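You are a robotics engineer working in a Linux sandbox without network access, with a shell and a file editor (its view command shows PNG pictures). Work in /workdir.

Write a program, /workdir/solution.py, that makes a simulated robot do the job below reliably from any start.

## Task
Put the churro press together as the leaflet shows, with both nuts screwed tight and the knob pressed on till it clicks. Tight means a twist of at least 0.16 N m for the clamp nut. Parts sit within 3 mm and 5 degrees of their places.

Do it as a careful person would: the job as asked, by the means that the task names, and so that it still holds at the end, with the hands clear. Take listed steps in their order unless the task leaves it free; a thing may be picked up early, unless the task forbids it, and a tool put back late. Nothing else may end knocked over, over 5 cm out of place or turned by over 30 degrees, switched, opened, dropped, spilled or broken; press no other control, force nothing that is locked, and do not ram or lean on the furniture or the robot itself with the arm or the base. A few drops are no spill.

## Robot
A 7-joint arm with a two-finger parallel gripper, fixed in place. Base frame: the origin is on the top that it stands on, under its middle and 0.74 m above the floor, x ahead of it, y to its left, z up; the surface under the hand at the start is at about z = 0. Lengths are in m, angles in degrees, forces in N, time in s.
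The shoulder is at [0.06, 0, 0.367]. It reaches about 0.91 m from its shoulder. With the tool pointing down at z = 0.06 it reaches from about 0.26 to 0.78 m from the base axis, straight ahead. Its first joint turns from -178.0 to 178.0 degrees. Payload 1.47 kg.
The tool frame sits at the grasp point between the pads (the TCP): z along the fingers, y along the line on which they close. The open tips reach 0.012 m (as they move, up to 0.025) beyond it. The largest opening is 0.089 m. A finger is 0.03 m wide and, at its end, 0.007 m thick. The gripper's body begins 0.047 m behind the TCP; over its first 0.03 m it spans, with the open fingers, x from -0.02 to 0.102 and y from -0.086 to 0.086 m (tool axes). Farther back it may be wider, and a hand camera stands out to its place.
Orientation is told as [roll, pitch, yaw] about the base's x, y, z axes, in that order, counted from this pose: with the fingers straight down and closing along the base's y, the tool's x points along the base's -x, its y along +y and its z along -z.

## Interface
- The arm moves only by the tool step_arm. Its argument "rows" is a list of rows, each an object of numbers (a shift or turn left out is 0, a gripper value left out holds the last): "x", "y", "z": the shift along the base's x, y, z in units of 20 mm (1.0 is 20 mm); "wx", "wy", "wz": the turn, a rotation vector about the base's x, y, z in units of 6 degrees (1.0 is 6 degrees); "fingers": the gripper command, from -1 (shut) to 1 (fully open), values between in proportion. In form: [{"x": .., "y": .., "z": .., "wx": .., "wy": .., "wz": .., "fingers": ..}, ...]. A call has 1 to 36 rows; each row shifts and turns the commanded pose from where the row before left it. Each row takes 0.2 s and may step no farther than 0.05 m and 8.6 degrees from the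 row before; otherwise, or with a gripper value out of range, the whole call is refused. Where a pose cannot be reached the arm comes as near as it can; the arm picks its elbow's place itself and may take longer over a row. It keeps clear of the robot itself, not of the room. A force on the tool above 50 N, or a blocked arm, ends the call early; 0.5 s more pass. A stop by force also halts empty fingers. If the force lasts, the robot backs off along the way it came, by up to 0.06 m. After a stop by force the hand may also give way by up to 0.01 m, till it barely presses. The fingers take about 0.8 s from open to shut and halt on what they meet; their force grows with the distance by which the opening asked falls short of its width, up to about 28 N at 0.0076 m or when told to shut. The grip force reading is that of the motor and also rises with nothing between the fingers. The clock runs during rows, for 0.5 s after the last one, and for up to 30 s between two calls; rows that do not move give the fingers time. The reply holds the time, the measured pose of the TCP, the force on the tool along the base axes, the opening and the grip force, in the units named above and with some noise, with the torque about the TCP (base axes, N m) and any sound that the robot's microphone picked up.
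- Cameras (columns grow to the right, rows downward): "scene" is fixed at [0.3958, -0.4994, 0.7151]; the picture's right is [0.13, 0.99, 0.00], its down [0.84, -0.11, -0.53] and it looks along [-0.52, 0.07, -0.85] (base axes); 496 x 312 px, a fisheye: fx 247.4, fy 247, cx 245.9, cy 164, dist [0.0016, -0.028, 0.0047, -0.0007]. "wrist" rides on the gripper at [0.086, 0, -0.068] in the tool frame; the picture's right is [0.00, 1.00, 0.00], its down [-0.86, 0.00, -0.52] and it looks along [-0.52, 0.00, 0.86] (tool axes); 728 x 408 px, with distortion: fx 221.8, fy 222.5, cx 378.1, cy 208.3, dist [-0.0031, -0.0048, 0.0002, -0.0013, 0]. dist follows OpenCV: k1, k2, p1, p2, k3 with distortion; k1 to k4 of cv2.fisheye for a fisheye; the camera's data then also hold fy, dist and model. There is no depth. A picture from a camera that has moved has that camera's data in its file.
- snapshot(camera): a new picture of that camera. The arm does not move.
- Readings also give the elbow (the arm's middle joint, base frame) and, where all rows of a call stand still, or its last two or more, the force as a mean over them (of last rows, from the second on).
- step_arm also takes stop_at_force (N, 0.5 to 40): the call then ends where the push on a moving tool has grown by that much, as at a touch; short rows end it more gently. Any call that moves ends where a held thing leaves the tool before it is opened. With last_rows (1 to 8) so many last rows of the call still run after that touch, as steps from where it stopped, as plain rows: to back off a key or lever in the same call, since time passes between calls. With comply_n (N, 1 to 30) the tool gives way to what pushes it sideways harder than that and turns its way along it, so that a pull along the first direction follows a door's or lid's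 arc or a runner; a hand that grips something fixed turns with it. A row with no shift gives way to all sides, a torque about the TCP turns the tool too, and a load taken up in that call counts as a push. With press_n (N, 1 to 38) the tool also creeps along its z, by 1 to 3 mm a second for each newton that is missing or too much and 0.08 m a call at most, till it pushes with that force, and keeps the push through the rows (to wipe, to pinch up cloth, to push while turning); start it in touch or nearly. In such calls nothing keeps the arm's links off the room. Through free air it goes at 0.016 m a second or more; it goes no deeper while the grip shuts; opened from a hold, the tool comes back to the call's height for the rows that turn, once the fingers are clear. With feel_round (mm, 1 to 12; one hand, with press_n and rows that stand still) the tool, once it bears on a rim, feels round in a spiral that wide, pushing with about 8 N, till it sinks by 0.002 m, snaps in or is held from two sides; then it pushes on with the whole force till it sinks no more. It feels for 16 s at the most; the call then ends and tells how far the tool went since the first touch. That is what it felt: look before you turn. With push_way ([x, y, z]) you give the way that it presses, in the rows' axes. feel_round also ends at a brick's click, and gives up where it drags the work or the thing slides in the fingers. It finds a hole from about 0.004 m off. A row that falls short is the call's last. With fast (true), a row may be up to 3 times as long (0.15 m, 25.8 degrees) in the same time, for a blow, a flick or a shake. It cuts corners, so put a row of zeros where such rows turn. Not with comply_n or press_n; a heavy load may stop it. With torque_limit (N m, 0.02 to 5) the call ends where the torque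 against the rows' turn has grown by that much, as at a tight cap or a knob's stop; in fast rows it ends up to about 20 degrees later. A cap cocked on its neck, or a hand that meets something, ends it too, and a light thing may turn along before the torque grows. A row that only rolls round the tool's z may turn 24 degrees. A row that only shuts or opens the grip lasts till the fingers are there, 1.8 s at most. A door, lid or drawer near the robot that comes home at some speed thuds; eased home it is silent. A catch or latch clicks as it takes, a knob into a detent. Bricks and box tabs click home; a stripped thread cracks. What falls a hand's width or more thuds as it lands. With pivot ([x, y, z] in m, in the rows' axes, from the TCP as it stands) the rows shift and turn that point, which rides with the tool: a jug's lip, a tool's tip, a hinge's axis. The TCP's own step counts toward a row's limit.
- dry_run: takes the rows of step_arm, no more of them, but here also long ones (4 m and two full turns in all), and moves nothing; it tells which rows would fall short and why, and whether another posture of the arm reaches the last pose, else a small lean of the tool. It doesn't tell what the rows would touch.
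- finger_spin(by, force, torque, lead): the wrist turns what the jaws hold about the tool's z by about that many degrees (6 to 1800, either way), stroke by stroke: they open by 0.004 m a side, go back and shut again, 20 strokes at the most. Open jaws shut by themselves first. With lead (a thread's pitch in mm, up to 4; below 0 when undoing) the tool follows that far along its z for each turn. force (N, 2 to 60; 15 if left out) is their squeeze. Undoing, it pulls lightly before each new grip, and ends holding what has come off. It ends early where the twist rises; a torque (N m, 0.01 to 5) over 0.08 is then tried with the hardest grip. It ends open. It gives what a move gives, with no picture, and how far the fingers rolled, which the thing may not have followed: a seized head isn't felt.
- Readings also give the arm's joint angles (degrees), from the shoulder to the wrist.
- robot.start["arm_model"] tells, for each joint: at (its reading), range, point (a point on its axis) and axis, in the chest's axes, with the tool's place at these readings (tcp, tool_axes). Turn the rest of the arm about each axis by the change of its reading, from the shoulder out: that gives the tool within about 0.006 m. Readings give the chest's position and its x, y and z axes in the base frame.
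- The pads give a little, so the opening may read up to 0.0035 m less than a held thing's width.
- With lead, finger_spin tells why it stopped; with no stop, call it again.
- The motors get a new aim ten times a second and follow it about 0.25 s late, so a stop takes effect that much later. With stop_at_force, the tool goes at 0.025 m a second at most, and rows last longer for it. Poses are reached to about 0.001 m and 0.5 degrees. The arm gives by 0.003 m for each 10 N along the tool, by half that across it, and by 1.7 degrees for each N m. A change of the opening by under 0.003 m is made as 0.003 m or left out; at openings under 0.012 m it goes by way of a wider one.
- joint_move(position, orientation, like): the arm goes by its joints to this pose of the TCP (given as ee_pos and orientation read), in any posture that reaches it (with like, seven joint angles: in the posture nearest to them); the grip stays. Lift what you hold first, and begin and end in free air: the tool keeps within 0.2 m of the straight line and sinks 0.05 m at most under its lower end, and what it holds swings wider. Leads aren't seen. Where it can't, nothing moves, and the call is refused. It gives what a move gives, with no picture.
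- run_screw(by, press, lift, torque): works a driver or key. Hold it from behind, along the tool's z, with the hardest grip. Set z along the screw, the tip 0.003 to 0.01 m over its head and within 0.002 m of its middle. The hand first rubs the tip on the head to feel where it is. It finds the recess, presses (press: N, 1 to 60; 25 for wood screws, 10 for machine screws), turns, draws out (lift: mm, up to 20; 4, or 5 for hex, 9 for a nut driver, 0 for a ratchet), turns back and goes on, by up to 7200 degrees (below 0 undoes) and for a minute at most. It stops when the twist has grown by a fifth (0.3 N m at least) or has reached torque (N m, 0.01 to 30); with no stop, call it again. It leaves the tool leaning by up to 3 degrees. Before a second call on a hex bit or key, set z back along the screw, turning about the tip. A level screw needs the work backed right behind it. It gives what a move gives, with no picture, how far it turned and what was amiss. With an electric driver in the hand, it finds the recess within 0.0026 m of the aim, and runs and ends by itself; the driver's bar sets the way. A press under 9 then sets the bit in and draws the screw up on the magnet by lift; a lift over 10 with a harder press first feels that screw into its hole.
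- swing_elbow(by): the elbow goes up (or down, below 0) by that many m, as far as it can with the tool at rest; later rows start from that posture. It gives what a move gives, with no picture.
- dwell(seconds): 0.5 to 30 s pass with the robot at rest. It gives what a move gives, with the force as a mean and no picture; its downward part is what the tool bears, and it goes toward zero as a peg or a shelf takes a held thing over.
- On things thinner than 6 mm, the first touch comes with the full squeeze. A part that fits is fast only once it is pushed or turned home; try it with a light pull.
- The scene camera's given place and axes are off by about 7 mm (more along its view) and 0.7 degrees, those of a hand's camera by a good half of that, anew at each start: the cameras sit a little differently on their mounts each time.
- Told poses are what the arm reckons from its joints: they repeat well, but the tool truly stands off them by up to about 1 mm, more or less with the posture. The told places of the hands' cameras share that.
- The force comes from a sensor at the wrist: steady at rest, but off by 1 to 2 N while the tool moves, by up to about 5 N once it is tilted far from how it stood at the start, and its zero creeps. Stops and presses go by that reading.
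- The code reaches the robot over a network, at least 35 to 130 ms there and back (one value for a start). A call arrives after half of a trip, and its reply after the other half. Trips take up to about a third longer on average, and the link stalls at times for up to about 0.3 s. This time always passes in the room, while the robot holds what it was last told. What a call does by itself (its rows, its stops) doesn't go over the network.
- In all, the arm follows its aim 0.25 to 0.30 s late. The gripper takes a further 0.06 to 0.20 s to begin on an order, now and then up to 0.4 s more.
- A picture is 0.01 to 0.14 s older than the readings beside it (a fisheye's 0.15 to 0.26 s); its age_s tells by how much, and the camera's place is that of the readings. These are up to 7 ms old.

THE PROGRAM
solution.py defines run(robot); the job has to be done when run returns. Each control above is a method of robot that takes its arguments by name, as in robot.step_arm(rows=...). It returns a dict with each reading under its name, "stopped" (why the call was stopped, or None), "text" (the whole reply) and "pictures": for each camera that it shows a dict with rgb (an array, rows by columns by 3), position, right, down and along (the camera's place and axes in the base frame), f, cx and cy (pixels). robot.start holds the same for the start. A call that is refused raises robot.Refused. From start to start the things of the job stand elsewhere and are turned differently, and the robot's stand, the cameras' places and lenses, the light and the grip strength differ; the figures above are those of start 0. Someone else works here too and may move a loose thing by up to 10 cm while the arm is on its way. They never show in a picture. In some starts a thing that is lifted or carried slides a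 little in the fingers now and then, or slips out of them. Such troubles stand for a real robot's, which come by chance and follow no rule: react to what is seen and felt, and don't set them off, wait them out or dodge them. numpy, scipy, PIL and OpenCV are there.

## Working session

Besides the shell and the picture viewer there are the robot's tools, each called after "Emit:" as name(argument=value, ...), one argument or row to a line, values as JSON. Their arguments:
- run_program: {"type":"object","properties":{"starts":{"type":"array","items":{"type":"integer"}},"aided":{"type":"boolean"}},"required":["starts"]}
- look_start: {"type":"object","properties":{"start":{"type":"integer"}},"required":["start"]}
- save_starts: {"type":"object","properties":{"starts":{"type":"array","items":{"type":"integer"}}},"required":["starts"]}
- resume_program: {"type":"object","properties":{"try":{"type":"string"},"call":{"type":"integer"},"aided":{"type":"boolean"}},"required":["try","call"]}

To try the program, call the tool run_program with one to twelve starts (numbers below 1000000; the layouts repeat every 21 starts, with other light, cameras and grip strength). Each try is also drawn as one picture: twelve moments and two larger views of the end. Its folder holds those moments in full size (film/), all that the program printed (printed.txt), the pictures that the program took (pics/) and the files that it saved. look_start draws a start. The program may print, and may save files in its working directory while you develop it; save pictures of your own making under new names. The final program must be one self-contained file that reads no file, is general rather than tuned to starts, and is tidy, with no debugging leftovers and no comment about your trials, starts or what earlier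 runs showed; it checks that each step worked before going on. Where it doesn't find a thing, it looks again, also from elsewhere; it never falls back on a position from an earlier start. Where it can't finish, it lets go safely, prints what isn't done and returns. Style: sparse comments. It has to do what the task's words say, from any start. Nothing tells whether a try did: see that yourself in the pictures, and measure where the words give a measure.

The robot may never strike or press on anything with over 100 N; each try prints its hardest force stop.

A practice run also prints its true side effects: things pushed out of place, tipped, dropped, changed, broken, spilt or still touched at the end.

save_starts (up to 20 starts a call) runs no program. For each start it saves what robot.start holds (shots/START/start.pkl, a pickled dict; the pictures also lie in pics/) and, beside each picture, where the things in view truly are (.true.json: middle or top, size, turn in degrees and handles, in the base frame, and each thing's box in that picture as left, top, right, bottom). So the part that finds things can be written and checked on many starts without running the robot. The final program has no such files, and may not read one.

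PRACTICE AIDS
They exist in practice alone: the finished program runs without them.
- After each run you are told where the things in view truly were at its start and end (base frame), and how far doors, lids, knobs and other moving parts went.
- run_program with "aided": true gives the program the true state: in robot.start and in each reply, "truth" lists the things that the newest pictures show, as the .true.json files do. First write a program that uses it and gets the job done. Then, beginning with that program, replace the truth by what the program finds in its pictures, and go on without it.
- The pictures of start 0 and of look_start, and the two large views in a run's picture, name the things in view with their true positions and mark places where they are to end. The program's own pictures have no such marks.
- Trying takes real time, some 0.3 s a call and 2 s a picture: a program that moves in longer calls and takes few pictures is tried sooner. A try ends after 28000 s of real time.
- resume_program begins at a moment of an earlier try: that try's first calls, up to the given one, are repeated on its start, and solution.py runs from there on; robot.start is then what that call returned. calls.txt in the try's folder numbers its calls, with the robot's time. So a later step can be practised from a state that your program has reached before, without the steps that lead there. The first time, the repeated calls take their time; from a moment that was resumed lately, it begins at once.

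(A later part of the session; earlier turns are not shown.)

```bash
cd /workdir; cat > dev/base2.py <<'E'
import numpy as np, cv2, pickle, time
from scipy.spatial.transform import Rotation as Rot
R0=np.diag([-1.,1,-1])
def Rof(o): return Rot.from_euler('xyz',o,degrees=True).as_matrix()@R0
def oof(R): return Rot.from_matrix(R@R0.T).as_euler('xyz',degrees=True)
def tip(w): return np.interp(w,[0,.018,.036,.053,.071,.089],[.0246,.0251,.0245,.0225,.0183,.0123])
def u(a): return np.array([np.cos(np.radians(a)),np.sin(np.radians(a)),0])
class A:
    def __init__(s,robot):
        s.r=robot; s.last=robot.start; s.n=0; s.sync()
    def sync(s): s.cp,s.cR=s.p,s.R
    @property
    def p(s): return np.array(s.last['ee_pos'],float)
    @property
    def R(s): return Rof(s.last['orientation'])
    def show(s,tag=''):
        l=s.last; extra=[x for x in l['text'].split('\n') if x.split(':')[0] not in ('clock','ee_pos','orientation','ft_force','moment','opening','finger_force','joint angles','elbow','chest position','chest axes',"joints allow a turn about the tool's z of")]
        print(tag,l['clock'],l['ee_pos'],'e',np.round((s.p-s.cp)*1e3,1),l['orientation'],'F',l['ft_force'],'M',l['moment'],'op',l['opening'],l['finger_force'],[x[:200] for x in extra] or '')
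    def go(s,p,yaw=None,v=0.04,w=8,still=0,tag='go',**k):
        p=np.array(p,float); d=p-s.cp; R=s.cR if yaw is None else Rof([0,0,yaw])
        rv=Rot.from_matrix(R@s.cR.T).as_rotvec(degrees=True)
        n=min(34,max(1,int(np.ceil(max(np.linalg.norm(d)/v,np.linalg.norm(rv)/w)))))
        row=dict(zip(('x','y','z','wx','wy','wz'),[*map(float,d/n/.02),*map(float,rv/n/6)]))
        s.last=s.r.step_arm(rows=[row]*n+[{'x':0}]*still,**k)
        if s.last['stopped']: s.cp=s.cp+d*np.clip((s.p-s.cp)@d/max(d@d,1e-12),0,1); s.cR=R
        else: s.cp,s.cR=p,R
        s.show(tag); return s.last
    def z(s,z,**k): return s.go([*s.cp[:2],z],**k)
    def settle(s,tol=0.0004):
        for i in range(3):
            e=s.cp-s.p; e[2]=0
            if np.linalg.norm(e)<tol: break
            c=s.cp.copy(); s.go(c+e*.8,tag='  settle'); s.cp=c
    def grip(s,w):
        s.last=s.r.step_arm(rows=[{'fingers':float(np.clip(w/.0445-1,-1,1))}]); s.show('grip')
    def dwell(s,t=.5): s.last=s.r.dwell(seconds=t); s.show('dwell')
    def jm(s,p,yaw):
        az=np.degrees(np.arctan2(p[1],p[0]-0.06)); j7=(az-yaw+180+180)%360-180
        s.last=s.r.joint_move(position=list(map(float,p)),orientation=[0,0,float((yaw+180)%360-180)],like=[az,-10,0,120,0,70,j7]); s.cp,s.cR=np.array(p,float),Rof([0,0,yaw]); s.show('jm')
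    def over(s,p,yaw,h=.38):
        s.z(h,tag='up'); s.jm([p[0],p[1],h],yaw)
    def snap(s,name,cam='wrist'):
        r=s.r.snapshot(camera=cam); r=dict(r); r['state']={k:v for k,v in s.last.items() if k!='pictures'}
        pickle.dump(r,open(f'snap_{name}.pkl','wb')); return r
    def truth(s,name,guess):
        c=[np.array(t['centre']) for t in s.last.get('truth',[]) if name in t['name']]
        if c:
            b=min(c,key=lambda q:np.linalg.norm(q[:2]-guess[:2]))
            if np.linalg.norm(b[:2]-guess[:2])>.003: print('MOVED',name,b); return np.r_[b[:2],0]
        return np.r_[guess[:2],0]
E
cat dev/base2.py > solution.py; cat >> solution.py <<'E'
S=np.array([.291,-.0427,0]); SY=np.degrees(-1.4668)
def pick(a,name,c,yaw,off,zt,w0,w,h=.38,close=0):
    a.over(c,yaw,h); a.grip(w0); a.z(zt+tip(w)+.06); a.snap(name+'_pre')
    c=a.truth(name,np.array(c))+off
    a.go([c[0],c[1],zt+tip(w)+.025]); a.settle(); a.z(zt+tip(w),v=.005,stop_at_force=4); a.dwell()
    a.grip(close); a.snap(name+'_grip'); a.z(a.cp[2]+.04,v=.01); a.dwell(); a.snap(name+'_lift')
def put(a,name,p,yaw,z0,z1,w0,h=.38,f=5):
    a.over(p,yaw,h); a.dwell(); a.z(z0); a.settle(); a.snap(name+'_over'); a.z(z1,v=.005,stop_at_force=f); a.dwell(); a.snap(name+'_in')
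    a.grip(w0); a.z(a.cp[2]+.05,v=.02); a.snap(name+'_done')
def run(robot):
    a=A(robot)
    y=-168; pick(a,'pan',[.3956,.3079],y,u(y+90)*.0265,.005,.02,.002)
    y=SY+180; put(a,'pan',S+u(y+90)*-.0265,y,.07,.04,.02)
    y=np.degrees(-1.3373); pick(a,'plate',[.1761,.2157],y,u(y+90)*.0191,.002,.028,.016)
    y=SY; put(a,'plate',S+u(y+90)*.0191,y,.28,.095,.028)
    pick(a,'holder',[.4621,.4104],270,0,.026,.078,.059)
    put(a,'holder',S,SY+180+50,.15,.115,.072)
    pick(a,'nozzle',[.4298,.015],90,0,.033,.066,.05)
    put(a,'nozzle',S,SY+180+50,.185,.1415,.062)
    pick(a,'ring',[.3402,.2026],180,0,.0035,.066,.05,close=.046)
    put(a,'ring',S,SY+180+50,.16,.1415,.062)
    a.z(.38)
E
```

```text
(no output)
```

Emit:
run_program(
  starts=[10],
  aided=true,
)

```text
start 10: the program ran to its end; ended at 158 s after 133 calls; force stops 0; side effects: none; picture: runs/008_start10/film.png
truly, at the start (base frame, m): press stand middle [0.291, -0.044, 0.122], turned -84.0 degrees; drip pan middle [0.396, 0.307, 0.009], turned -168.0 degrees; bridge plate middle [0.176, 0.216, 0.006], turned -77.0 degrees; nozzle holder middle [0.462, 0.411, 0.022], turned -164.0 degrees; star nozzle middle [0.43, 0.014, 0.019], turned -77.0 degrees; seal ring middle [0.341, 0.203, 0.004], turned 173.0 degrees; dough barrel middle [0.442, -0.122, 0.055], turned -171.0 degrees; dough plunger middle [0.212, -0.212, 0.076], turned 113.0 degrees; guide bar middle [0.236, -0.447, 0.007], turned -105.0 degrees; stop collar middle [0.503, -0.152, 0.006], turned -94.0 degrees; clamp nut middle [0.264, 0.205, 0.008], turned -18.0 degrees; clamp nut middle [0.278, -0.217, 0.008], turned 119.0 degrees; palm knob middle [0.357, -0.251, 0.017], turned -136.0 degrees; churro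 press leaflet middle [0.598, 0.148, 0.133], turned -90.0 degrees
truly, at the end (base frame, m): press stand middle [0.291, -0.044, 0.122], turned -84.0 degrees; drip pan middle [0.357, -0.036, 0.024], turned 94.0 degrees; bridge plate middle [0.176, 0.216, 0.006], turned -77.0 degrees; nozzle holder middle [0.302, -0.048, 0.038], turned 56.0 degrees; star nozzle middle [0.412, 0.029, 0.016], turned -92.0 degrees; seal ring middle [0.297, -0.046, 0.053], turned 134.0 degrees; dough barrel middle [0.442, -0.122, 0.055], turned -171.0 degrees; dough plunger middle [0.212, -0.212, 0.076], turned 113.0 degrees; guide bar middle [0.236, -0.447, 0.007], turned -105.0 degrees; stop collar middle [0.503, -0.152, 0.006], turned -94.0 degrees; clamp nut middle [0.264, 0.205, 0.008], turned -18.0 degrees; clamp nut middle [0.278, -0.217, 0.008], turned 119.0 degrees; palm knob middle [0.357, -0.251, 0.017], turned -136.0 degrees; nozzle rest middle [0.405, 0.14, 0.016], turned 90.0 degrees
ce: [-0.2, -0.06, -0.16]']
go 136.2 [0.3402, 0.2024, 0.0864] e [ 0.  -0.2  0. ] [0.0, -0.3, -179.8] F [0.2, 0.0, -0.1] M [0.01, 0.02, -0.01] op 0.066 0.1 
go 137.0 [0.3406, 0.2026, 0.0516] e [0.4 0.  0.2] [-0.1, -0.1, -179.8] F [-0.2, -0.1, -0.1] M [0.02, -0.04, 0.0] op 0.066 0.0 
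  settle 137.8 [0.3401, 0.2023, 0.0515] e [ 0.2 -0.3  0.1] [-0.1, -0.1, -179.8] F [-0.2, -0.1, -0.1] M [0.02, -0.04, -0.01] op 0.0657 0.0 
go 139.4 [0.3396, 0.2022, 0.0264] e [-0.6 -0.4  0. ] [-0.1, -0.1, -179.8] F [-0.3, -0.1, -0.1] M [0.02, -0.04, -0.01] op 0.0657 0.1 
dwell 140.5 [0.3396, 0.2022, 0.0263] e [-0.6 -0.4 -0.1] [-0.1, -0.1, -179.8] F [-0.2, -0.1, 0.0] M [0.01, -0.03, -0.01] op 0.0657 0.0 ['mean force: [-0.22, -0.09, -0.02]']
grip 141.7 [0.3396, 0.2023, 0.0264] e [-0.6 -0.3  0. ] [-0.1, -0.1, -179.8] F [-0.2, -0.1, 0.3] M [0.0, -0.01, -0.01] op 0.0497 18.2 ['mean force: [-0.26, -0.11, 0.31]']
go 143.1 [0.3401, 0.2022, 0.067] e [-0.1 -0.4  0.6] [-0.1, -0.1, -179.8] F [-0.3, -0.1, -0.3] M [0.01, -0.04, -0.01] op 0.0497 18.0 
dwell 144.2 [0.3401, 0.2023, 0.0666] e [-0.1 -0.3  0.2] [-0.1, -0.1, -179.8] F [-0.2, -0.1, -0.2] M [0.01, -0.03, -0.01] op 0.0497 18.2 ['mean force: [-0.23, -0.08, -0.23]']
up 146.6 [0.34, 0.2021, 0.3797] e [-0.2 -0.5 -0.3] [-0.2, -0.2, -179.8] F [-0.2, -0.2, -0.3] M [0.02, -0.04, -0.01] op 0.0497 18.0 
jm 148.4 [0.2905, -0.0434, 0.3797] e [-0.5 -0.7 -0.3] [-0.1, -0.1, 145.9] F [-0.1, -0.1, -0.2] M [0.02, -0.01, -0.01] op 0.0497 18.4 
dwell 149.4 [0.2909, -0.043, 0.3798] e [-0.1 -0.3 -0.2] [-0.1, -0.1, 146.0] F [-0.2, -0.1, -0.2] M [0.02, -0.03, -0.01] op 0.0497 18.5 ['mean force: [-0.2, -0.12, -0.16]']
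go 151.2 [0.2912, -0.0425, 0.1594] e [ 0.2  0.2 -0.6] [0.0, -0.1, 145.9] F [-0.3, 0.1, -0.2] M [-0.01, -0.04, -0.01] op 0.0497 17.3 
go 152.7 [0.2908, -0.0425, 0.1419] e [-0.2  0.2  0.4] [0.0, -0.1, 145.9] F [-0.1, -0.2, 0.0] M [0.03, -0.03, 0.0] op 0.0497 17.7 
dwell 153.8 [0.2905, -0.0425, 0.1417] e [-0.5  0.2  0.2] [0.0, -0.1, 145.9] F [-0.1, -0.2, -0.2] M [0.02, -0.01, -0.01] op 0.0497 18.0 ['mean force: [-0.07, -0.12, -0.19]']
grip 155.2 [0.2904, -0.0425, 0.1416] e [-0.6  0.2  0.1] [0.0, -0.1, 145.9] F [0.0, -0.1, -0.2] M [0.02, -0.01, 0.0] op 0.0616 0.0 ['mean force: [-0.08, -0.12, -0.14]']
go 156.4 [0.2908, -0.0428, 0.1913] e [-0.2 -0.1 -0.2] [-0.1, 0.0, 145.9] F [-0.1, 0.0, -0.3] M [0.0, -0.02, 0.0] op 0.0616 0.0 
go 158.1 [0.2908, -0.0423, 0.3803] e [-0.2  0.4  0.3] [-0.1, 0.0, 146.0] F [0.0, 0.0, -0.2] M [0.0, -0.01, 0.0] op 0.0616 0.0
```

```bash
cd /workdir; grep -v -E '^(up|jm)' runs/008_start10/printed.txt | cut -c1-200
```

```text
grip 5.9 [0.3956, 0.308, 0.3801] e [0.  0.1 0.1] [-0.1, -0.2, -168.0] F [0.1, -0.1, 0.0] M [0.01, 0.01, 0.0] op 0.02 0.1 ['mean force: [0.04, -0.08, -0.04]']
go 8.1 [0.3956, 0.3082, 0.0894] e [ 0.   0.3 -0.3] [-0.1, -0.2, -168.0] F [-0.2, 0.0, -0.1] M [0.0, -0.03, 0.0] op 0.02 0.1 
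go 9.2 [0.4008, 0.2819, 0.0545] e [-0.3 -0.1 -0.2] [-0.1, -0.2, -168.0] F [-0.1, 0.0, 0.0] M [-0.01, -0.01, -0.01] op 0.02 0.0 
go 10.8 [0.4018, 0.2823, 0.0301] e [0.7 0.3 0.4] [-0.1, -0.1, -168.0] F [-0.1, 0.1, -0.1] M [-0.01, -0.02, 0.0] op 0.02 0.0 
dwell 11.9 [0.4016, 0.2821, 0.0302] e [0.5 0.1 0.5] [-0.1, -0.1, -168.0] F [-0.2, 0.0, -0.1] M [0.0, -0.03, 0.0] op 0.02 0.0 ['mean force: [-0.16, -0.01, -0.07]']
grip 13.3 [0.4016, 0.2821, 0.0301] e [0.5 0.1 0.4] [-0.1, -0.1, -168.0] F [-0.1, 0.0, -0.1] M [-0.01, -0.01, 0.0] op 0.0029 25.1 ['mean force: [-0.14, -0.03, -0.07]']
go 14.7 [0.4005, 0.2818, 0.069] e [-0.6 -0.2 -0.7] [-0.1, -0.2, -168.0] F [-0.3, -0.2, -0.4] M [0.02, -0.05, -0.01] op 0.0029 24.9 
dwell 15.8 [0.4009, 0.282, 0.0691] e [-0.2  0.  -0.6] [-0.1, -0.1, -168.0] F [-0.1, -0.1, -0.4] M [0.01, -0.02, -0.01] op 0.0029 25.1 ['mean force: [-0.13, -0.11, -0.46]']
dwell 21.0 [0.3176, -0.04, 0.3801] e [ 0.2 -0.1  0.1] [-0.1, -0.3, 95.9] F [-0.2, -0.1, -0.5] M [0.01, -0.02, -0.01] op 0.0029 25.5 ['mean force: [-0.15, -0.05, -0.44]']
go 23.2 [0.3168, -0.0395, 0.0693] e [-0.6  0.4 -0.7] [0.1, 0.2, 95.9] F [-0.2, 0.0, -0.3] M [0.0, -0.02, 0.0] op 0.0029 25.3 
  settle 24.0 [0.3183, -0.0399, 0.0696] e [ 0.5  0.4 -0.4] [0.0, 0.2, 95.9] F [-0.2, -0.1, -0.4] M [0.01, -0.03, 0.0] op 0.0029 25.3 
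  settle 24.8 [0.3171, -0.0404, 0.0694] e [ 0.5 -0.4 -0.6] [0.0, 0.2, 95.9] F [-0.1, -0.1, -0.3] M [0.0, -0.01, 0.0] op 0.0029 24.9 
  settle 25.7 [0.3173, -0.0404, 0.0695] e [-0.3 -0.8 -0.5] [0.0, 0.2, 95.9] F [-0.2, 0.0, -0.3] M [0.0, -0.01, -0.01] op 0.0029 25.3 
go 27.3 [0.3168, -0.0394, 0.056] e [-0.6  0.5  0. ] [0.0, 0.1, 95.9] F [-0.2, 0.1, 0.1] M [0.05, 0.0, -0.01] op 0.0029 24.8 ["stopped in row 5: the force on the tool changed by as much as was asked; t
dwell 28.4 [0.3171, -0.0398, 0.056] e [-0.3  0.1  0. ] [0.0, 0.1, 95.9] F [-0.3, 0.2, 0.5] M [0.03, 0.01, 0.0] op 0.0029 24.7 ['mean force: [-0.37, 0.14, 0.67]']
grip 29.7 [0.3171, -0.0398, 0.0559] e [-0.3  0.1 -0.1] [0.0, 0.1, 95.9] F [-0.1, -0.1, 0.0] M [0.02, -0.02, -0.01] op 0.02 0.1 ['mean force: [-0.11, -0.02, 0.03]']
go 30.9 [0.3169, -0.0397, 0.1064] e [-0.5  0.2  0.4] [-0.1, 0.1, 95.9] F [-0.1, 0.0, -0.2] M [0.0, -0.02, -0.01] op 0.02 0.1 
grip 37.0 [0.1758, 0.2157, 0.3796] e [-0.3  0.  -0.4] [0.3, -0.1, -76.7] F [-0.1, 0.1, -0.1] M [-0.01, -0.02, 0.0] op 0.0279 0.1 ['mean force: [-0.04, -0.01, -0.1]']
go 39.2 [0.1766, 0.2157, 0.0877] e [0.5 0.  0.7] [-0.1, 0.0, -76.7] F [0.1, 0.2, -0.1] M [-0.03, 0.0, 0.0] op 0.0279 0.0 
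go 40.0 [0.1847, 0.2181, 0.0704] e [-10.   -2.   18.4] [0.0, 0.0, -76.8] F [-0.1, -0.2, 0.0] M [0.02, -0.02, -0.01] op 0.0279 0.0 ["out of reach, approached as far as the arm can: row 1 (row 1: the ar
  settle 40.8 [0.1928, 0.2188, 0.0703] e [-9.9 -2.9 18.3] [-0.1, 0.0, -76.7] F [-0.2, 0.0, -0.1] M [-0.01, -0.04, -0.01] op 0.0279 0.1 
  settle 41.6 [0.1947, 0.2199, 0.0704] e [-1.5 -1.3 18.4] [0.0, 0.1, -76.8] F [-0.2, 0.0, -0.1] M [0.0, -0.02, 0.0] op 0.0279 0.0 
go 42.6 [0.1949, 0.2201, 0.0654] e [ 0.2 -0.  38.4] [0.0, 0.1, -76.7] F [-0.1, -0.1, 0.1] M [0.0, -0.02, 0.0] op 0.0279 0.0 ["out of reach, approached as far as the arm can: row 2 (row 2: the arm woul
dwell 43.7 [0.1949, 0.2201, 0.0655] e [ 0.2 -0.  38.5] [0.0, 0.1, -76.7] F [-0.3, -0.1, 0.1] M [0.01, -0.04, 0.0] op 0.0279 0.0 ['mean force: [-0.22, -0.07, 0.06]']
grip 44.9 [0.1948, 0.22, 0.0654] e [ 0.1 -0.1 38.4] [0.0, 0.1, -76.7] F [-0.3, 0.0, 0.1] M [0.0, -0.04, -0.01] op 0.0 23.0 ['mean force: [-0.23, -0.04, 0.05]']
go 46.4 [0.1936, 0.2199, 0.1045] e [-1.1 -0.2 37.5] [0.0, 0.1, -76.7] F [-0.1, 0.0, -0.1] M [0.0, -0.01, 0.0] op 0.0 22.9 
dwell 47.4 [0.1939, 0.2201, 0.1048] e [-0.8 -0.  37.8] [0.0, 0.1, -76.7] F [-0.1, -0.1, -0.1] M [0.02, -0.01, 0.0] op 0.0 22.7 ['mean force: [-0.11, -0.12, -0.16]']
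dwell 52.8 [0.3099, -0.0406, 0.3796] e [-0.1  0.1 -0.4] [-0.1, 0.0, -84.0] F [-0.1, 0.0, -0.1] M [0.0, -0.01, -0.01] op 0.0 23.1 ['mean force: [-0.07, 0.01, -0.16]']
go 54.0 [0.3093, -0.0406, 0.28] e [-0.7  0.1  0. ] [-0.2, 0.0, -84.0] F [-0.2, -0.2, -0.1] M [0.03, -0.02, -0.01] op 0.0 22.7 
  settle 54.8 [0.3112, -0.041, 0.2801] e [ 0.6 -0.2  0.1] [-0.1, 0.0, -84.1] F [0.0, 0.0, -0.1] M [-0.01, 0.0, -0.01] op 0.0 22.7 
  settle 55.6 [0.3093, -0.0408, 0.2799] e [ 0.3 -0.3 -0.1] [-0.1, 0.0, -84.0] F [-0.2, 0.0, -0.2] M [-0.01, -0.04, 0.0] op 0.0 22.6 
  settle 56.4 [0.3105, -0.0401, 0.2802] e [-0.1  0.6  0.2] [-0.1, 0.0, -84.0] F [-0.1, 0.0, -0.1] M [0.0, -0.02, 0.0] op 0.0 22.9 
go 64.6 [0.3102, -0.0406, 0.0966] e [0.2 0.1 1.6] [-0.1, 0.0, -84.1] F [-0.2, -0.1, 0.0] M [0.01, -0.04, -0.01] op 0.0 22.3 
dwell 65.6 [0.3101, -0.0406, 0.0967] e [0.1 0.1 1.7] [-0.1, 0.0, -84.1] F [-0.3, 0.0, 0.0] M [0.0, -0.05, -0.01] op 0.0 22.8 ['mean force: [-0.28, -0.04, 0.01]']
grip 66.9 [0.3101, -0.0406, 0.0966] e [0.1 0.1 1.6] [-0.1, 0.0, -84.1] F [-0.3, 0.0, 0.0] M [0.0, -0.05, -0.01] op 0.0279 0.1 ['mean force: [-0.3, -0.04, 0.01]']
go 68.1 [0.3098, -0.0403, 0.1467] e [-0.2  0.4  1.7] [0.0, 0.0, -84.1] F [-0.3, 0.1, -0.3] M [-0.02, -0.04, -0.01] op 0.0279 0.0 
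grip 73.8 [0.462, 0.4105, 0.3799] e [-0.1  0.1 -0.1] [-0.1, -0.1, -90.0] F [-0.1, -0.1, 0.0] M [0.01, -0.01, 0.0] op 0.0776 0.0 ['mean force: [-0.11, -0.09, -0.01]']
go 76.0 [0.4618, 0.4104, 0.1067] e [-0.3  0.  -0.4] [-0.1, -0.1, -90.1] F [-0.1, 0.0, -0.2] M [0.0, -0.02, 0.0] op 0.0776 0.1 
go 77.0 [0.4614, 0.4105, 0.0716] e [-0.7  0.1 -0.5] [-0.1, -0.2, -90.1] F [-0.2, -0.2, -0.4] M [0.03, -0.03, -0.01] op 0.0776 0.0 
  settle 77.8 [0.4632, 0.4101, 0.0721] e [ 0.5 -0.2  0. ] [-0.1, -0.1, -90.1] F [-0.2, -0.1, -0.1] M [0.02, -0.03, -0.01] op 0.0776 0.1 
  settle 78.6 [0.4615, 0.4108, 0.0717] e [ 0.3  0.2 -0.4] [-0.1, -0.1, -90.1] F [-0.1, -0.1, -0.1] M [0.01, -0.02, -0.01] op 0.0776 0.2 
  settle 79.4 [0.4622, 0.4097, 0.0715] e [-0.4 -0.4 -0.6] [-0.1, -0.1, -90.1] F [-0.1, 0.0, -0.1] M [-0.01, -0.02, -0.01] op 0.0776 0.1 
go 81.0 [0.4627, 0.4104, 0.0468] e [ 0.6  0.  -0.3] [-0.1, -0.1, -90.1] F [-0.1, -0.1, 0.0] M [0.01, -0.01, -0.01] op 0.0776 0.0 
dwell 82.0 [0.4627, 0.4103, 0.047] e [ 0.6 -0.1 -0.1] [-0.1, -0.1, -90.1] F [0.0, -0.1, -0.1] M [0.02, -0.01, 0.0] op 0.0776 0.0 ['mean force: [-0.09, -0.03, 0.0]']
grip 83.8 [0.4626, 0.4104, 0.0471] e [0.5 0.  0. ] [-0.1, -0.1, -90.1] F [-0.1, -0.1, 0.1] M [0.01, 0.0, -0.01] op 0.0584 28.1 ['mean force: [-0.17, -0.08, 0.15]']
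go 85.4 [0.462, 0.4099, 0.0869] e [-0.1 -0.5 -0.2] [-0.1, -0.1, -90.1] F [-0.2, -0.1, -0.6] M [0.01, -0.04, 0.0] op 0.0584 27.7 
dwell 86.5 [0.4622, 0.41, 0.0868] e [ 0.1 -0.4 -0.3] [-0.1, -0.1, -90.1] F [-0.2, -0.1, -0.6] M [0.01, -0.04, -0.01] op 0.0584 27.8 ['mean force: [-0.19, -0.05, -0.56]']
dwell 92.1 [0.291, -0.0424, 0.3795] e [ 0.   0.3 -0.5] [0.1, -0.1, 145.9] F [-0.1, 0.0, -0.4] M [-0.01, -0.02, -0.01] op 0.0584 27.6 ['mean force: [-0.12, -0.05, -0.43]']
go 93.9 [0.2912, -0.0428, 0.1503] e [ 0.2 -0.1  0.3] [0.1, -0.1, 145.8] F [-0.1, 0.0, 0.0] M [0.0, -0.05, 0.0] op 0.0584 27.5 
go 96.0 [0.291, -0.0426, 0.1153] e [0.  0.1 0.3] [0.1, -0.1, 145.8] F [-0.3, -0.1, -0.5] M [0.01, -0.04, 0.0] op 0.0584 28.1 
dwell 97.1 [0.291, -0.0426, 0.1152] e [0.  0.1 0.2] [0.1, -0.1, 145.8] F [-0.2, -0.2, -0.5] M [0.03, -0.04, -0.01] op 0.0584 28.0 ['mean force: [-0.25, -0.19, -0.45]']
grip 98.3 [0.291, -0.0426, 0.1152] e [0.  0.1 0.2] [0.1, 0.0, 145.8] F [-0.3, -0.2, -0.1] M [0.03, -0.04, -0.01] op 0.0716 0.2 ['mean force: [-0.27, -0.2, -0.22]']
go 99.5 [0.2906, -0.0424, 0.1655] e [-0.4  0.3  0.5] [0.0, 0.1, 145.9] F [-0.3, 0.1, 0.0] M [-0.02, -0.06, -0.01] op 0.0716 0.1 
grip 104.5 [0.4299, 0.0151, 0.3798] e [ 0.1  0.1 -0.2] [0.0, 0.0, 89.8] F [-0.3, -0.1, -0.1] M [0.01, -0.04, 0.0] op 0.0657 0.0 ['mean force: [-0.28, -0.07, -0.08]']
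go 106.5 [0.4297, 0.0148, 0.1165] e [-0.1 -0.2  0.6] [0.1, 0.1, 89.8] F [-0.3, -0.1, 0.1] M [0.01, -0.04, 0.0] op 0.0657 0.1 
go 107.4 [0.4299, 0.0151, 0.0815] e [0.1 0.1 0.6] [0.1, 0.1, 89.7] F [-0.1, -0.2, -0.1] M [0.02, -0.02, -0.01] op 0.0657 0.0 
go 109.2 [0.4301, 0.015, 0.0562] e [0.3 0.  0.3] [0.0, 0.1, 89.8] F [-0.2, 0.0, 0.0] M [0.01, -0.03, -0.01] op 0.0657 0.1 
dwell 110.2 [0.4298, 0.015, 0.0562] e [0.  0.  0.3] [0.0, 0.1, 89.8] F [-0.2, -0.1, 0.0] M [0.01, -0.02, -0.01] op 0.0657 0.0 ['mean force: [-0.2, -0.11, 0.02]']
grip 112.0 [0.4296, 0.015, 0.0562] e [-0.2  0.   0.3] [0.0, 0.1, 89.7] F [-0.3, -0.1, 0.2] M [0.02, -0.04, -0.01] op 0.048 28.1 ['mean force: [-0.3, -0.1, 0.26]']
go 113.5 [0.4294, 0.0147, 0.0963] e [-0.4 -0.3  0.4] [-0.2, 0.1, 89.8] F [-0.2, -0.1, -0.1] M [0.01, -0.04, -0.01] op 0.0216 2.3 ['stopped in row 4: the held thing left the tool; the commanded pose is
dwell 114.6 [0.4293, 0.0146, 0.0962] e [-0.5 -0.4  0.3] [-0.1, 0.1, 89.8] F [-0.3, 0.0, 0.0] M [0.0, -0.04, -0.01] op 0.0 22.7 ['mean force: [-0.2, -0.04, -0.07]']
dwell 120.1 [0.291, -0.0427, 0.3798] e [ 0.   0.  -0.2] [-0.2, -0.1, 145.8] F [-0.1, -0.1, -0.1] M [0.01, -0.02, 0.0] op 0.0 22.2 ['mean force: [-0.1, -0.13, -0.14]']
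go 121.7 [0.291, -0.0424, 0.1854] e [0.  0.3 0.4] [-0.1, -0.4, 145.7] F [-0.1, -0.2, -0.3] M [0.02, -0.02, -0.01] op 0.0 22.8 
go 124.1 [0.2909, -0.0425, 0.1422] e [-0.1  0.2  0.7] [-0.1, -0.2, 145.7] F [-0.3, -0.1, -0.1] M [0.01, -0.04, -0.01] op 0.0 22.7 
dwell 125.2 [0.2907, -0.0425, 0.142] e [-0.3  0.2  0.5] [-0.1, -0.1, 145.7] F [-0.3, -0.2, -0.1] M [0.03, -0.05, -0.01] op 0.0 22.7 ['mean force: [-0.27, -0.12, -0.11]']
grip 126.9 [0.2907, -0.0424, 0.1419] e [-0.3  0.3  0.4] [-0.1, -0.1, 145.9] F [-0.2, -0.1, -0.1] M [0.01, -0.03, -0.01] op 0.0616 0.0 ['mean force: [-0.26, -0.11, -0.08]']
go 128.1 [0.2906, -0.0425, 0.1919] e [-0.4  0.2  0.4] [-0.2, 0.0, 145.9] F [-0.1, -0.2, -0.3] M [0.02, -0.02, 0.0] op 0.062 0.1 
grip 134.0 [0.3403, 0.2024, 0.3803] e [ 0.1 -0.2  0.3] [-0.1, -0.1, -179.7] F [-0.3, 0.0, -0.2] M [-0.01, -0.05, -0.01] op 0.066 0.0 ['mean force: [-0.2, -0.06, -0.16]']
go 136.2 [0.3402, 0.2024, 0.0864] e [ 0.  -0.2  0. ] [0.0, -0.3, -179.8] F [0.2, 0.0, -0.1] M [0.01, 0.02, -0.01] op 0.066 0.1 
go 137.0 [0.3406, 0.2026, 0.0516] e [0.4 0.  0.2] [-0.1, -0.1, -179.8] F [-0.2, -0.1, -0.1] M [0.02, -0.04, 0.0] op 0.066 0.0 
  settle 137.8 [0.3401, 0.2023, 0.0515] e [ 0.2 -0.3  0.1] [-0.1, -0.1, -179.8] F [-0.2, -0.1, -0.1] M [0.02, -0.04, -0.01] op 0.0657 0.0 
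go 139.4 [0.3396, 0.2022, 0.0264] e [-0.6 -0.4  0. ] [-0.1, -0.1, -179.8] F [-0.3, -0.1, -0.1] M [0.02, -0.04, -0.01] op 0.0657 0.1 
dwell 140.5 [0.3396, 0.2022, 0.0263] e [-0.6 -0.4 -0.1] [-0.1, -0.1, -179.8] F [-0.2, -0.1, 0.0] M [0.01, -0.03, -0.01] op 0.0657 0.0 ['mean force: [-0.22, -0.09, -0.02]']
grip 141.7 [0.3396, 0.2023, 0.0264] e [-0.6 -0.3  0. ] [-0.1, -0.1, -179.8] F [-0.2, -0.1, 0.3] M [0.0, -0.01, -0.01] op 0.0497 18.2 ['mean force: [-0.26, -0.11, 0.31]']
go 143.1 [0.3401, 0.2022, 0.067] e [-0.1 -0.4  0.6] [-0.1, -0.1, -179.8] F [-0.3, -0.1, -0.3] M [0.01, -0.04, -0.01] op 0.0497 18.0 
dwell 144.2 [0.3401, 0.2023, 0.0666] e [-0.1 -0.3  0.2] [-0.1, -0.1, -179.8] F [-0.2, -0.1, -0.2] M [0.01, -0.03, -0.01] op 0.0497 18.2 ['mean force: [-0.23, -0.08, -0.23]']
dwell 149.4 [0.2909, -0.043, 0.3798] e [-0.1 -0.3 -0.2] [-0.1, -0.1, 146.0] F [-0.2, -0.1, -0.2] M [0.02, -0.03, -0.01] op 0.0497 18.5 ['mean force: [-0.2, -0.12, -0.16]']
go 151.2 [0.2912, -0.0425, 0.1594] e [ 0.2  0.2 -0.6] [0.0, -0.1, 145.9] F [-0.3, 0.1, -0.2] M [-0.01, -0.04, -0.01] op 0.0497 17.3 
go 152.7 [0.2908, -0.0425, 0.1419] e [-0.2  0.2  0.4] [0.0, -0.1, 145.9] F [-0.1, -0.2, 0.0] M [0.03, -0.03, 0.0] op 0.0497 17.7 
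dwell 153.8 [0.2905, -0.0425, 0.1417] e [-0.5  0.2  0.2] [0.0, -0.1, 145.9] F [-0.1, -0.2, -0.2] M [0.02, -0.01, -0.01] op 0.0497 18.0 ['mean force: [-0.07, -0.12, -0.19]']
grip 155.2 [0.2904, -0.0425, 0.1416] e [-0.6  0.2  0.1] [0.0, -0.1, 145.9] F [0.0, -0.1, -0.2] M [0.02, -0.01, 0.0] op 0.0616 0.0 ['mean force: [-0.08, -0.12, -0.14]']
go 156.4 [0.2908, -0.0428, 0.1913] e [-0.2 -0.1 -0.2] [-0.1, 0.0, 145.9] F [-0.1, 0.0, -0.3] M [0.0, -0.02, 0.0] op 0.0616 0.0 
go 158.1 [0.2908, -0.0423, 0.3803] e [-0.2  0.4  0.3] [-0.1, 0.0, 146.0] F [0.0, 0.0, -0.2] M [0.0, -0.01, 0.0] op 0.0616 0.0 
```

```bash
cd /workdir; ls; ls dev runs; cat dev/base2.py; cat dev/meas.py
```

```text
dev
pics
runs
shots
solution.py
start0
dev:
base.py
base2.py
kin.py
m.png
m1.py
m2.png
m2.py
m3.py
meas.py
mont.py
o2.py
over.py
over0.png
over1.png
sharp.py
vis.py
w0.png
w1.png
w2.png
x1.pkl

runs:
002_start1
003_start16
004_start16
005_start16
006_start10
007_start10
008_start10
import numpy as np, cv2, pickle, time
from scipy.spatial.transform import Rotation as Rot
R0=np.diag([-1.,1,-1])
def Rof(o): return Rot.from_euler('xyz',o,degrees=True).as_matrix()@R0
def oof(R): return Rot.from_matrix(R@R0.T).as_euler('xyz',degrees=True)
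def tip(w): return np.interp(w,[0,.018,.036,.053,.071,.089],[.0246,.0251,.0245,.0225,.0183,.0123])
def u(a): return np.array([np.cos(np.radians(a)),np.sin(np.radians(a)),0])
class A:
    def __init__(s,robot):
        s.r=robot; s.last=robot.start; s.n=0; s.sync()
    def sync(s): s.cp,s.cR=s.p,s.R
    @property
    def p(s): return np.array(s.last['ee_pos'],float)
    @property
    def R(s): return Rof(s.last['orientation'])
    def show(s,tag=''):
        l=s.last; extra=[x for x in l['text'].split('\n') if x.split(':')[0] not in ('clock','ee_pos','orientation','ft_force','moment','opening','finger_force','joint angles','elbow','chest position','chest axes',"joints allow a turn about the tool's z of")]
        print(tag,l['clock'],l['ee_pos'],'e',np.round((s.p-s.cp)*1e3,1),l['orientation'],'F',l['ft_force'],'M',l['moment'],'op',l['opening'],l['finger_force'],[x[:200] for x in extra] or '')
    def go(s,p,yaw=None,v=0.04,w=8,still=0,tag='go',**k):
        p=np.array(p,float); d=p-s.cp; R=s.cR if yaw is None else Rof([0,0,yaw])
        rv=Rot.from_matrix(R@s.cR.T).as_rotvec(degrees=True)
        n=min(34,max(1,int(np.ceil(max(np.linalg.norm(d)/v,np.linalg.norm(rv)/w)))))
        row=dict(zip(('x','y','z','wx','wy','wz'),[*map(float,d/n/.02),*map(float,rv/n/6)]))
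        s.last=s.r.step_arm(rows=[row]*n+[{'x':0}]*still,**k)
        if s.last['stopped']: s.cp=s.cp+d*np.clip((s.p-s.cp)@d/max(d@d,1e-12),0,1); s.cR=R
        else: s.cp,s.cR=p,R
        s.show(tag); return s.last
    def z(s,z,**k): return s.go([*s.cp[:2],z],**k)
    def settle(s,tol=0.0004):
        for i in range(3):
            e=s.cp-s.p; e[2]=0
            if np.linalg.norm(e)<tol: break
            c=s.cp.copy(); s.go(c+e*.8,tag='  settle'); s.cp=c
    def grip(s,w):
        s.last=s.r.step_arm(rows=[{'fingers':float(np.clip(w/.0445-1,-1,1))}]); s.show('grip')
    def dwell(s,t=.5): s.last=s.r.dwell(seconds=t); s.show('dwell')
    def jm(s,p,yaw):
        az=np.degrees(np.arctan2(p[1],p[0]-0.06)); j7=(az-yaw+180+180)%360-180
        s.last=s.r.joint_move(position=list(map(float,p)),orientation=[0,0,float((yaw+180)%360-180)],like=[az,-10,0,120,0,70,j7]); s.cp,s.cR=np.array(p,float),Rof([0,0,yaw]); s.show('jm')
    def over(s,p,yaw,h=.38):
        s.z(h,tag='up'); s.jm([p[0],p[1],h],yaw)
    def snap(s,name,cam='wrist'):
        r=s.r.snapshot(camera=cam); r=dict(r); r['state']={k:v for k,v in s.last.items() if k!='pictures'}
        pickle.dump(r,open(f'snap_{name}.pkl','wb')); return r
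    def truth(s,name,guess):
        c=[np.array(t['centre']) for t in s.last.get('truth',[]) if name in t['name']]
        if c:
            b=min(c,key=lambda q:np.linalg.norm(q[:2]-guess[:2]))
            if np.linalg.norm(b[:2]-guess[:2])>.003: print('MOVED',name,b); return np.r_[b[:2],0]
        return np.r_[guess[:2],0]
import sys,pickle,glob; sys.path.insert(0,'/workdir/dev')
import numpy as np, cv2
from scipy.spatial.transform import Rotation as Rot
from scipy.optimize import least_squares
from scipy.ndimage import gaussian_filter1d
np.set_printoptions(precision=4,suppress=True,linewidth=160)
class View:
    def __init__(s,c):
        s.c=c; s.pos=np.array(c['position']); A=np.array([c['right'],c['down'],c['along']]); u,_,v=np.linalg.svd(A); s.A=u@v
        s.lab=cv2.cvtColor(c['rgb'].astype(np.float32)/255,cv2.COLOR_RGB2Lab)
    def eye(s,m): return s.pos+m[:3]@s.A
    def proj(s,P,m):
        c=s.c; Q=((P-s.pos)@s.A.T-m[:3])@Rot.from_rotvec(m[3:6]).as_matrix(); k=c['dist']
        a,b=Q[:,0]/Q[:,2],Q[:,1]/Q[:,2]; r=a*a+b*b; q=1+(k[0]+m[9])*r+k[1]*r*r+m[6]
        return np.c_[(a*q+2*k[2]*a*b+k[3]*(r+2*a*a))*c['f']+c['cx']+m[7],(b*q+k[2]*(r+2*b*b)+2*k[3]*a*b)*c['fy']+c['cy']+m[8]]
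def snap(n,run='006_start10'): return View(pickle.load(open(f'/workdir/runs/{run}/snap_{n}.pkl','rb'))['pictures']['wrist'])
def circle(r,z,c=(0,0),n=60):
    t=np.arange(n)*2*np.pi/n; N=np.c_[np.cos(t),np.sin(t),0*t]
    return N*r+[c[0],c[1],z],N
def rrect(a,b,r,z,n=24):
    P=[];N=[]
    for k,(u,v) in enumerate(((a,b),(b,a),(a,b),(b,a))):
        Q=Rot.from_euler('z',90*k,degrees=True).as_matrix()
        t=(np.arange(n)+.5)/n*2-1; P.append(np.c_[0*t+u,t*(v-r),0*t+z]@Q.T); N.append(np.tile(Q[:,0],(n,1)))
        t=(np.arange(5)+.5)/5*np.pi/2; P.append(np.c_[u-r+r*np.cos(t),v-r+r*np.sin(t),0*t+z]@Q.T); N.append(np.c_[np.cos(t),np.sin(t),0*t]@Q.T)
    return np.vstack(P),np.vstack(N)
def edges(v,uv,nv,rng,wt=(1,1,1)):
    s=np.arange(-rng-2,rng+2.01,.25); tv=nv[:,::-1]*[1,-1]; pr=0
    for o in (-.7,0,.7):
        g=(uv[:,None]+nv[:,None]*s[None,:,None]+o*tv[:,None]).astype(np.float32)
        pr=pr+cv2.remap(v.lab,g[...,0],g[...,1],cv2.INTER_CUBIC,borderMode=cv2.BORDER_REPLICATE)/3
    d=np.linalg.norm(gaussian_filter1d(pr*wt,2,axis=1,order=1),axis=2)*4
    pk=(d[:,1:-1]>=d[:,:-2])&(d[:,1:-1]>d[:,2:])&(abs(s[1:-1])<=rng)
    sc=np.where(pk,d[:,1:-1]*np.exp(-(s[1:-1]/rng)**2),0); i=sc.argmax(1)+1; r=np.arange(len(i))
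    a,b,c=d[r,i-1],d[r,i],d[r,i+1]
    off=s[i]+.125*(a-c)/np.minimum(a-2*b+c,-1e-9)
    ok=(sc.max(1)>0)&(uv[:,0]>4)&(uv[:,0]<723)&(uv[:,1]>4)&(uv[:,1]<403)
    return np.where(ok,off,0),np.where(ok,b,0)
FING=np.zeros((408,728),np.uint8)
for sg in (1,-1):
    cv2.fillPoly(FING,[np.array([(371+sg*x,y) for x,y in ((78,250),(78,300),(112,385),(0,385),(0,408),(280,408),(200,335),(165,318),(115,250))])],1)
def fit(views,model,x0,free,rngs=(8,5,3,2,1.5,1.5),wt=(1,1,1),minstr=2,quiet=False):
    """model(x) -> list of (P,N,mode); x is a dict; 'm' is the mount"""
    x={k:np.array(v,float) for k,v in x0.items()}
    idx=[(k,i) for k in free for i in (range(x[k].size) if free[k] is None else free[k])]
    def unpack(z):
        y={k:v.copy() for k,v in x.items()}
        for (k,i),d in zip(idx,z): y[k].flat[i]+=d
        return y
    for rng in rngs:
        obs=[]
        for v in views:
            for j,(P,N,mode) in enumerate(model(x,v)):
                T=np.cross([0,0,1],N) if mode!='side' else np.tile([0,0,1.],(len(P),1))
                uv=v.proj(P,x['m']); t=v.proj(P+T*1e-4,x['m'])-uv; t/=np.linalg.norm(t,axis=1)[:,None]; nv=t[:,::-1]*[1,-1]
                nv*=np.sign(((v.proj(P+N*1e-4,x['m'])-uv)*nv).sum(1))[:,None]
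                off,st=edges(v,uv,nv,rng,wt); facing=((v.eye(x['m'])-P)*N).sum(1)
                ok=(st>minstr)&(((P-v.pos)@v.A[2])>.02)&(FING[np.clip(uv[:,1],0,407).astype(int),np.clip(uv[:,0],0,727).astype(int)]==0)
                if mode=='far': ok&=facing<0
                if mode=='near': ok&=facing>0
                obs.append((v,j,ok,(uv+nv*off[:,None])[ok],nv[ok]))
        def res(z,split=False):
            y=unpack(z); M={id(v):model(y,v) for v in views}
            r=[((v.proj(M[id(v)][j][0][ok],y['m'])-uv)*nv).sum(1) for v,j,ok,uv,nv in obs]
            return r if split else np.concatenate(r+[z*10])
        z=least_squares(res,np.zeros(len(idx)),loss='cauchy',f_scale=rng/6,x_scale=1e-3,max_nfev=15).x
        rs=res(z,True); x=unpack(z)
    r=np.concatenate(rs)
    if not quiet: print('n',len(r),'mad %.3f'%(np.median(abs(r))*1.48),{k:x[k] for k in free})
    return x,obs,rs
def place(curves,p):
    R=Rot.from_euler('z',p[2]).as_matrix()
    return [(P@R.T+[p[0],p[1],0],N@R.T,m) for (P,N),m in curves]
def draw(views,model,x,out,sc=5,size=None,cols=3):
    T=[]
    for v in views:
        U=[v.proj(P,x['m']) for P,N,m in model(x,v)]; A=np.vstack(U); A=A[(A>0).all(1)&(A<[728,408]).all(1)]; c=(A.min(0)+A.max(0))/2; h=size or int((A.max(0)-A.min(0)).max()/2+10)
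        s=300/h; M=np.array([[s,0,300-s*c[0]],[0,s,300-s*c[1]]])
        im=cv2.warpAffine(v.c['rgb'][...,::-1],M,(600,600),flags=cv2.INTER_CUBIC); im=(255*(im/255)**.7).astype(np.uint8)
        for u in np.vstack(U): cv2.circle(im,tuple(int(q) for q in np.clip((u-c)*s+300,-9,700)*8),8,(0,255,0),-1,cv2.LINE_AA,3)
        T.append(im)
    while len(T)%cols: T.append(T[0]*0)
    if out: cv2.imwrite(out,np.vstack([np.hstack(T[i:i+cols]) for i in range(0,len(T),cols)]))
    return T
```

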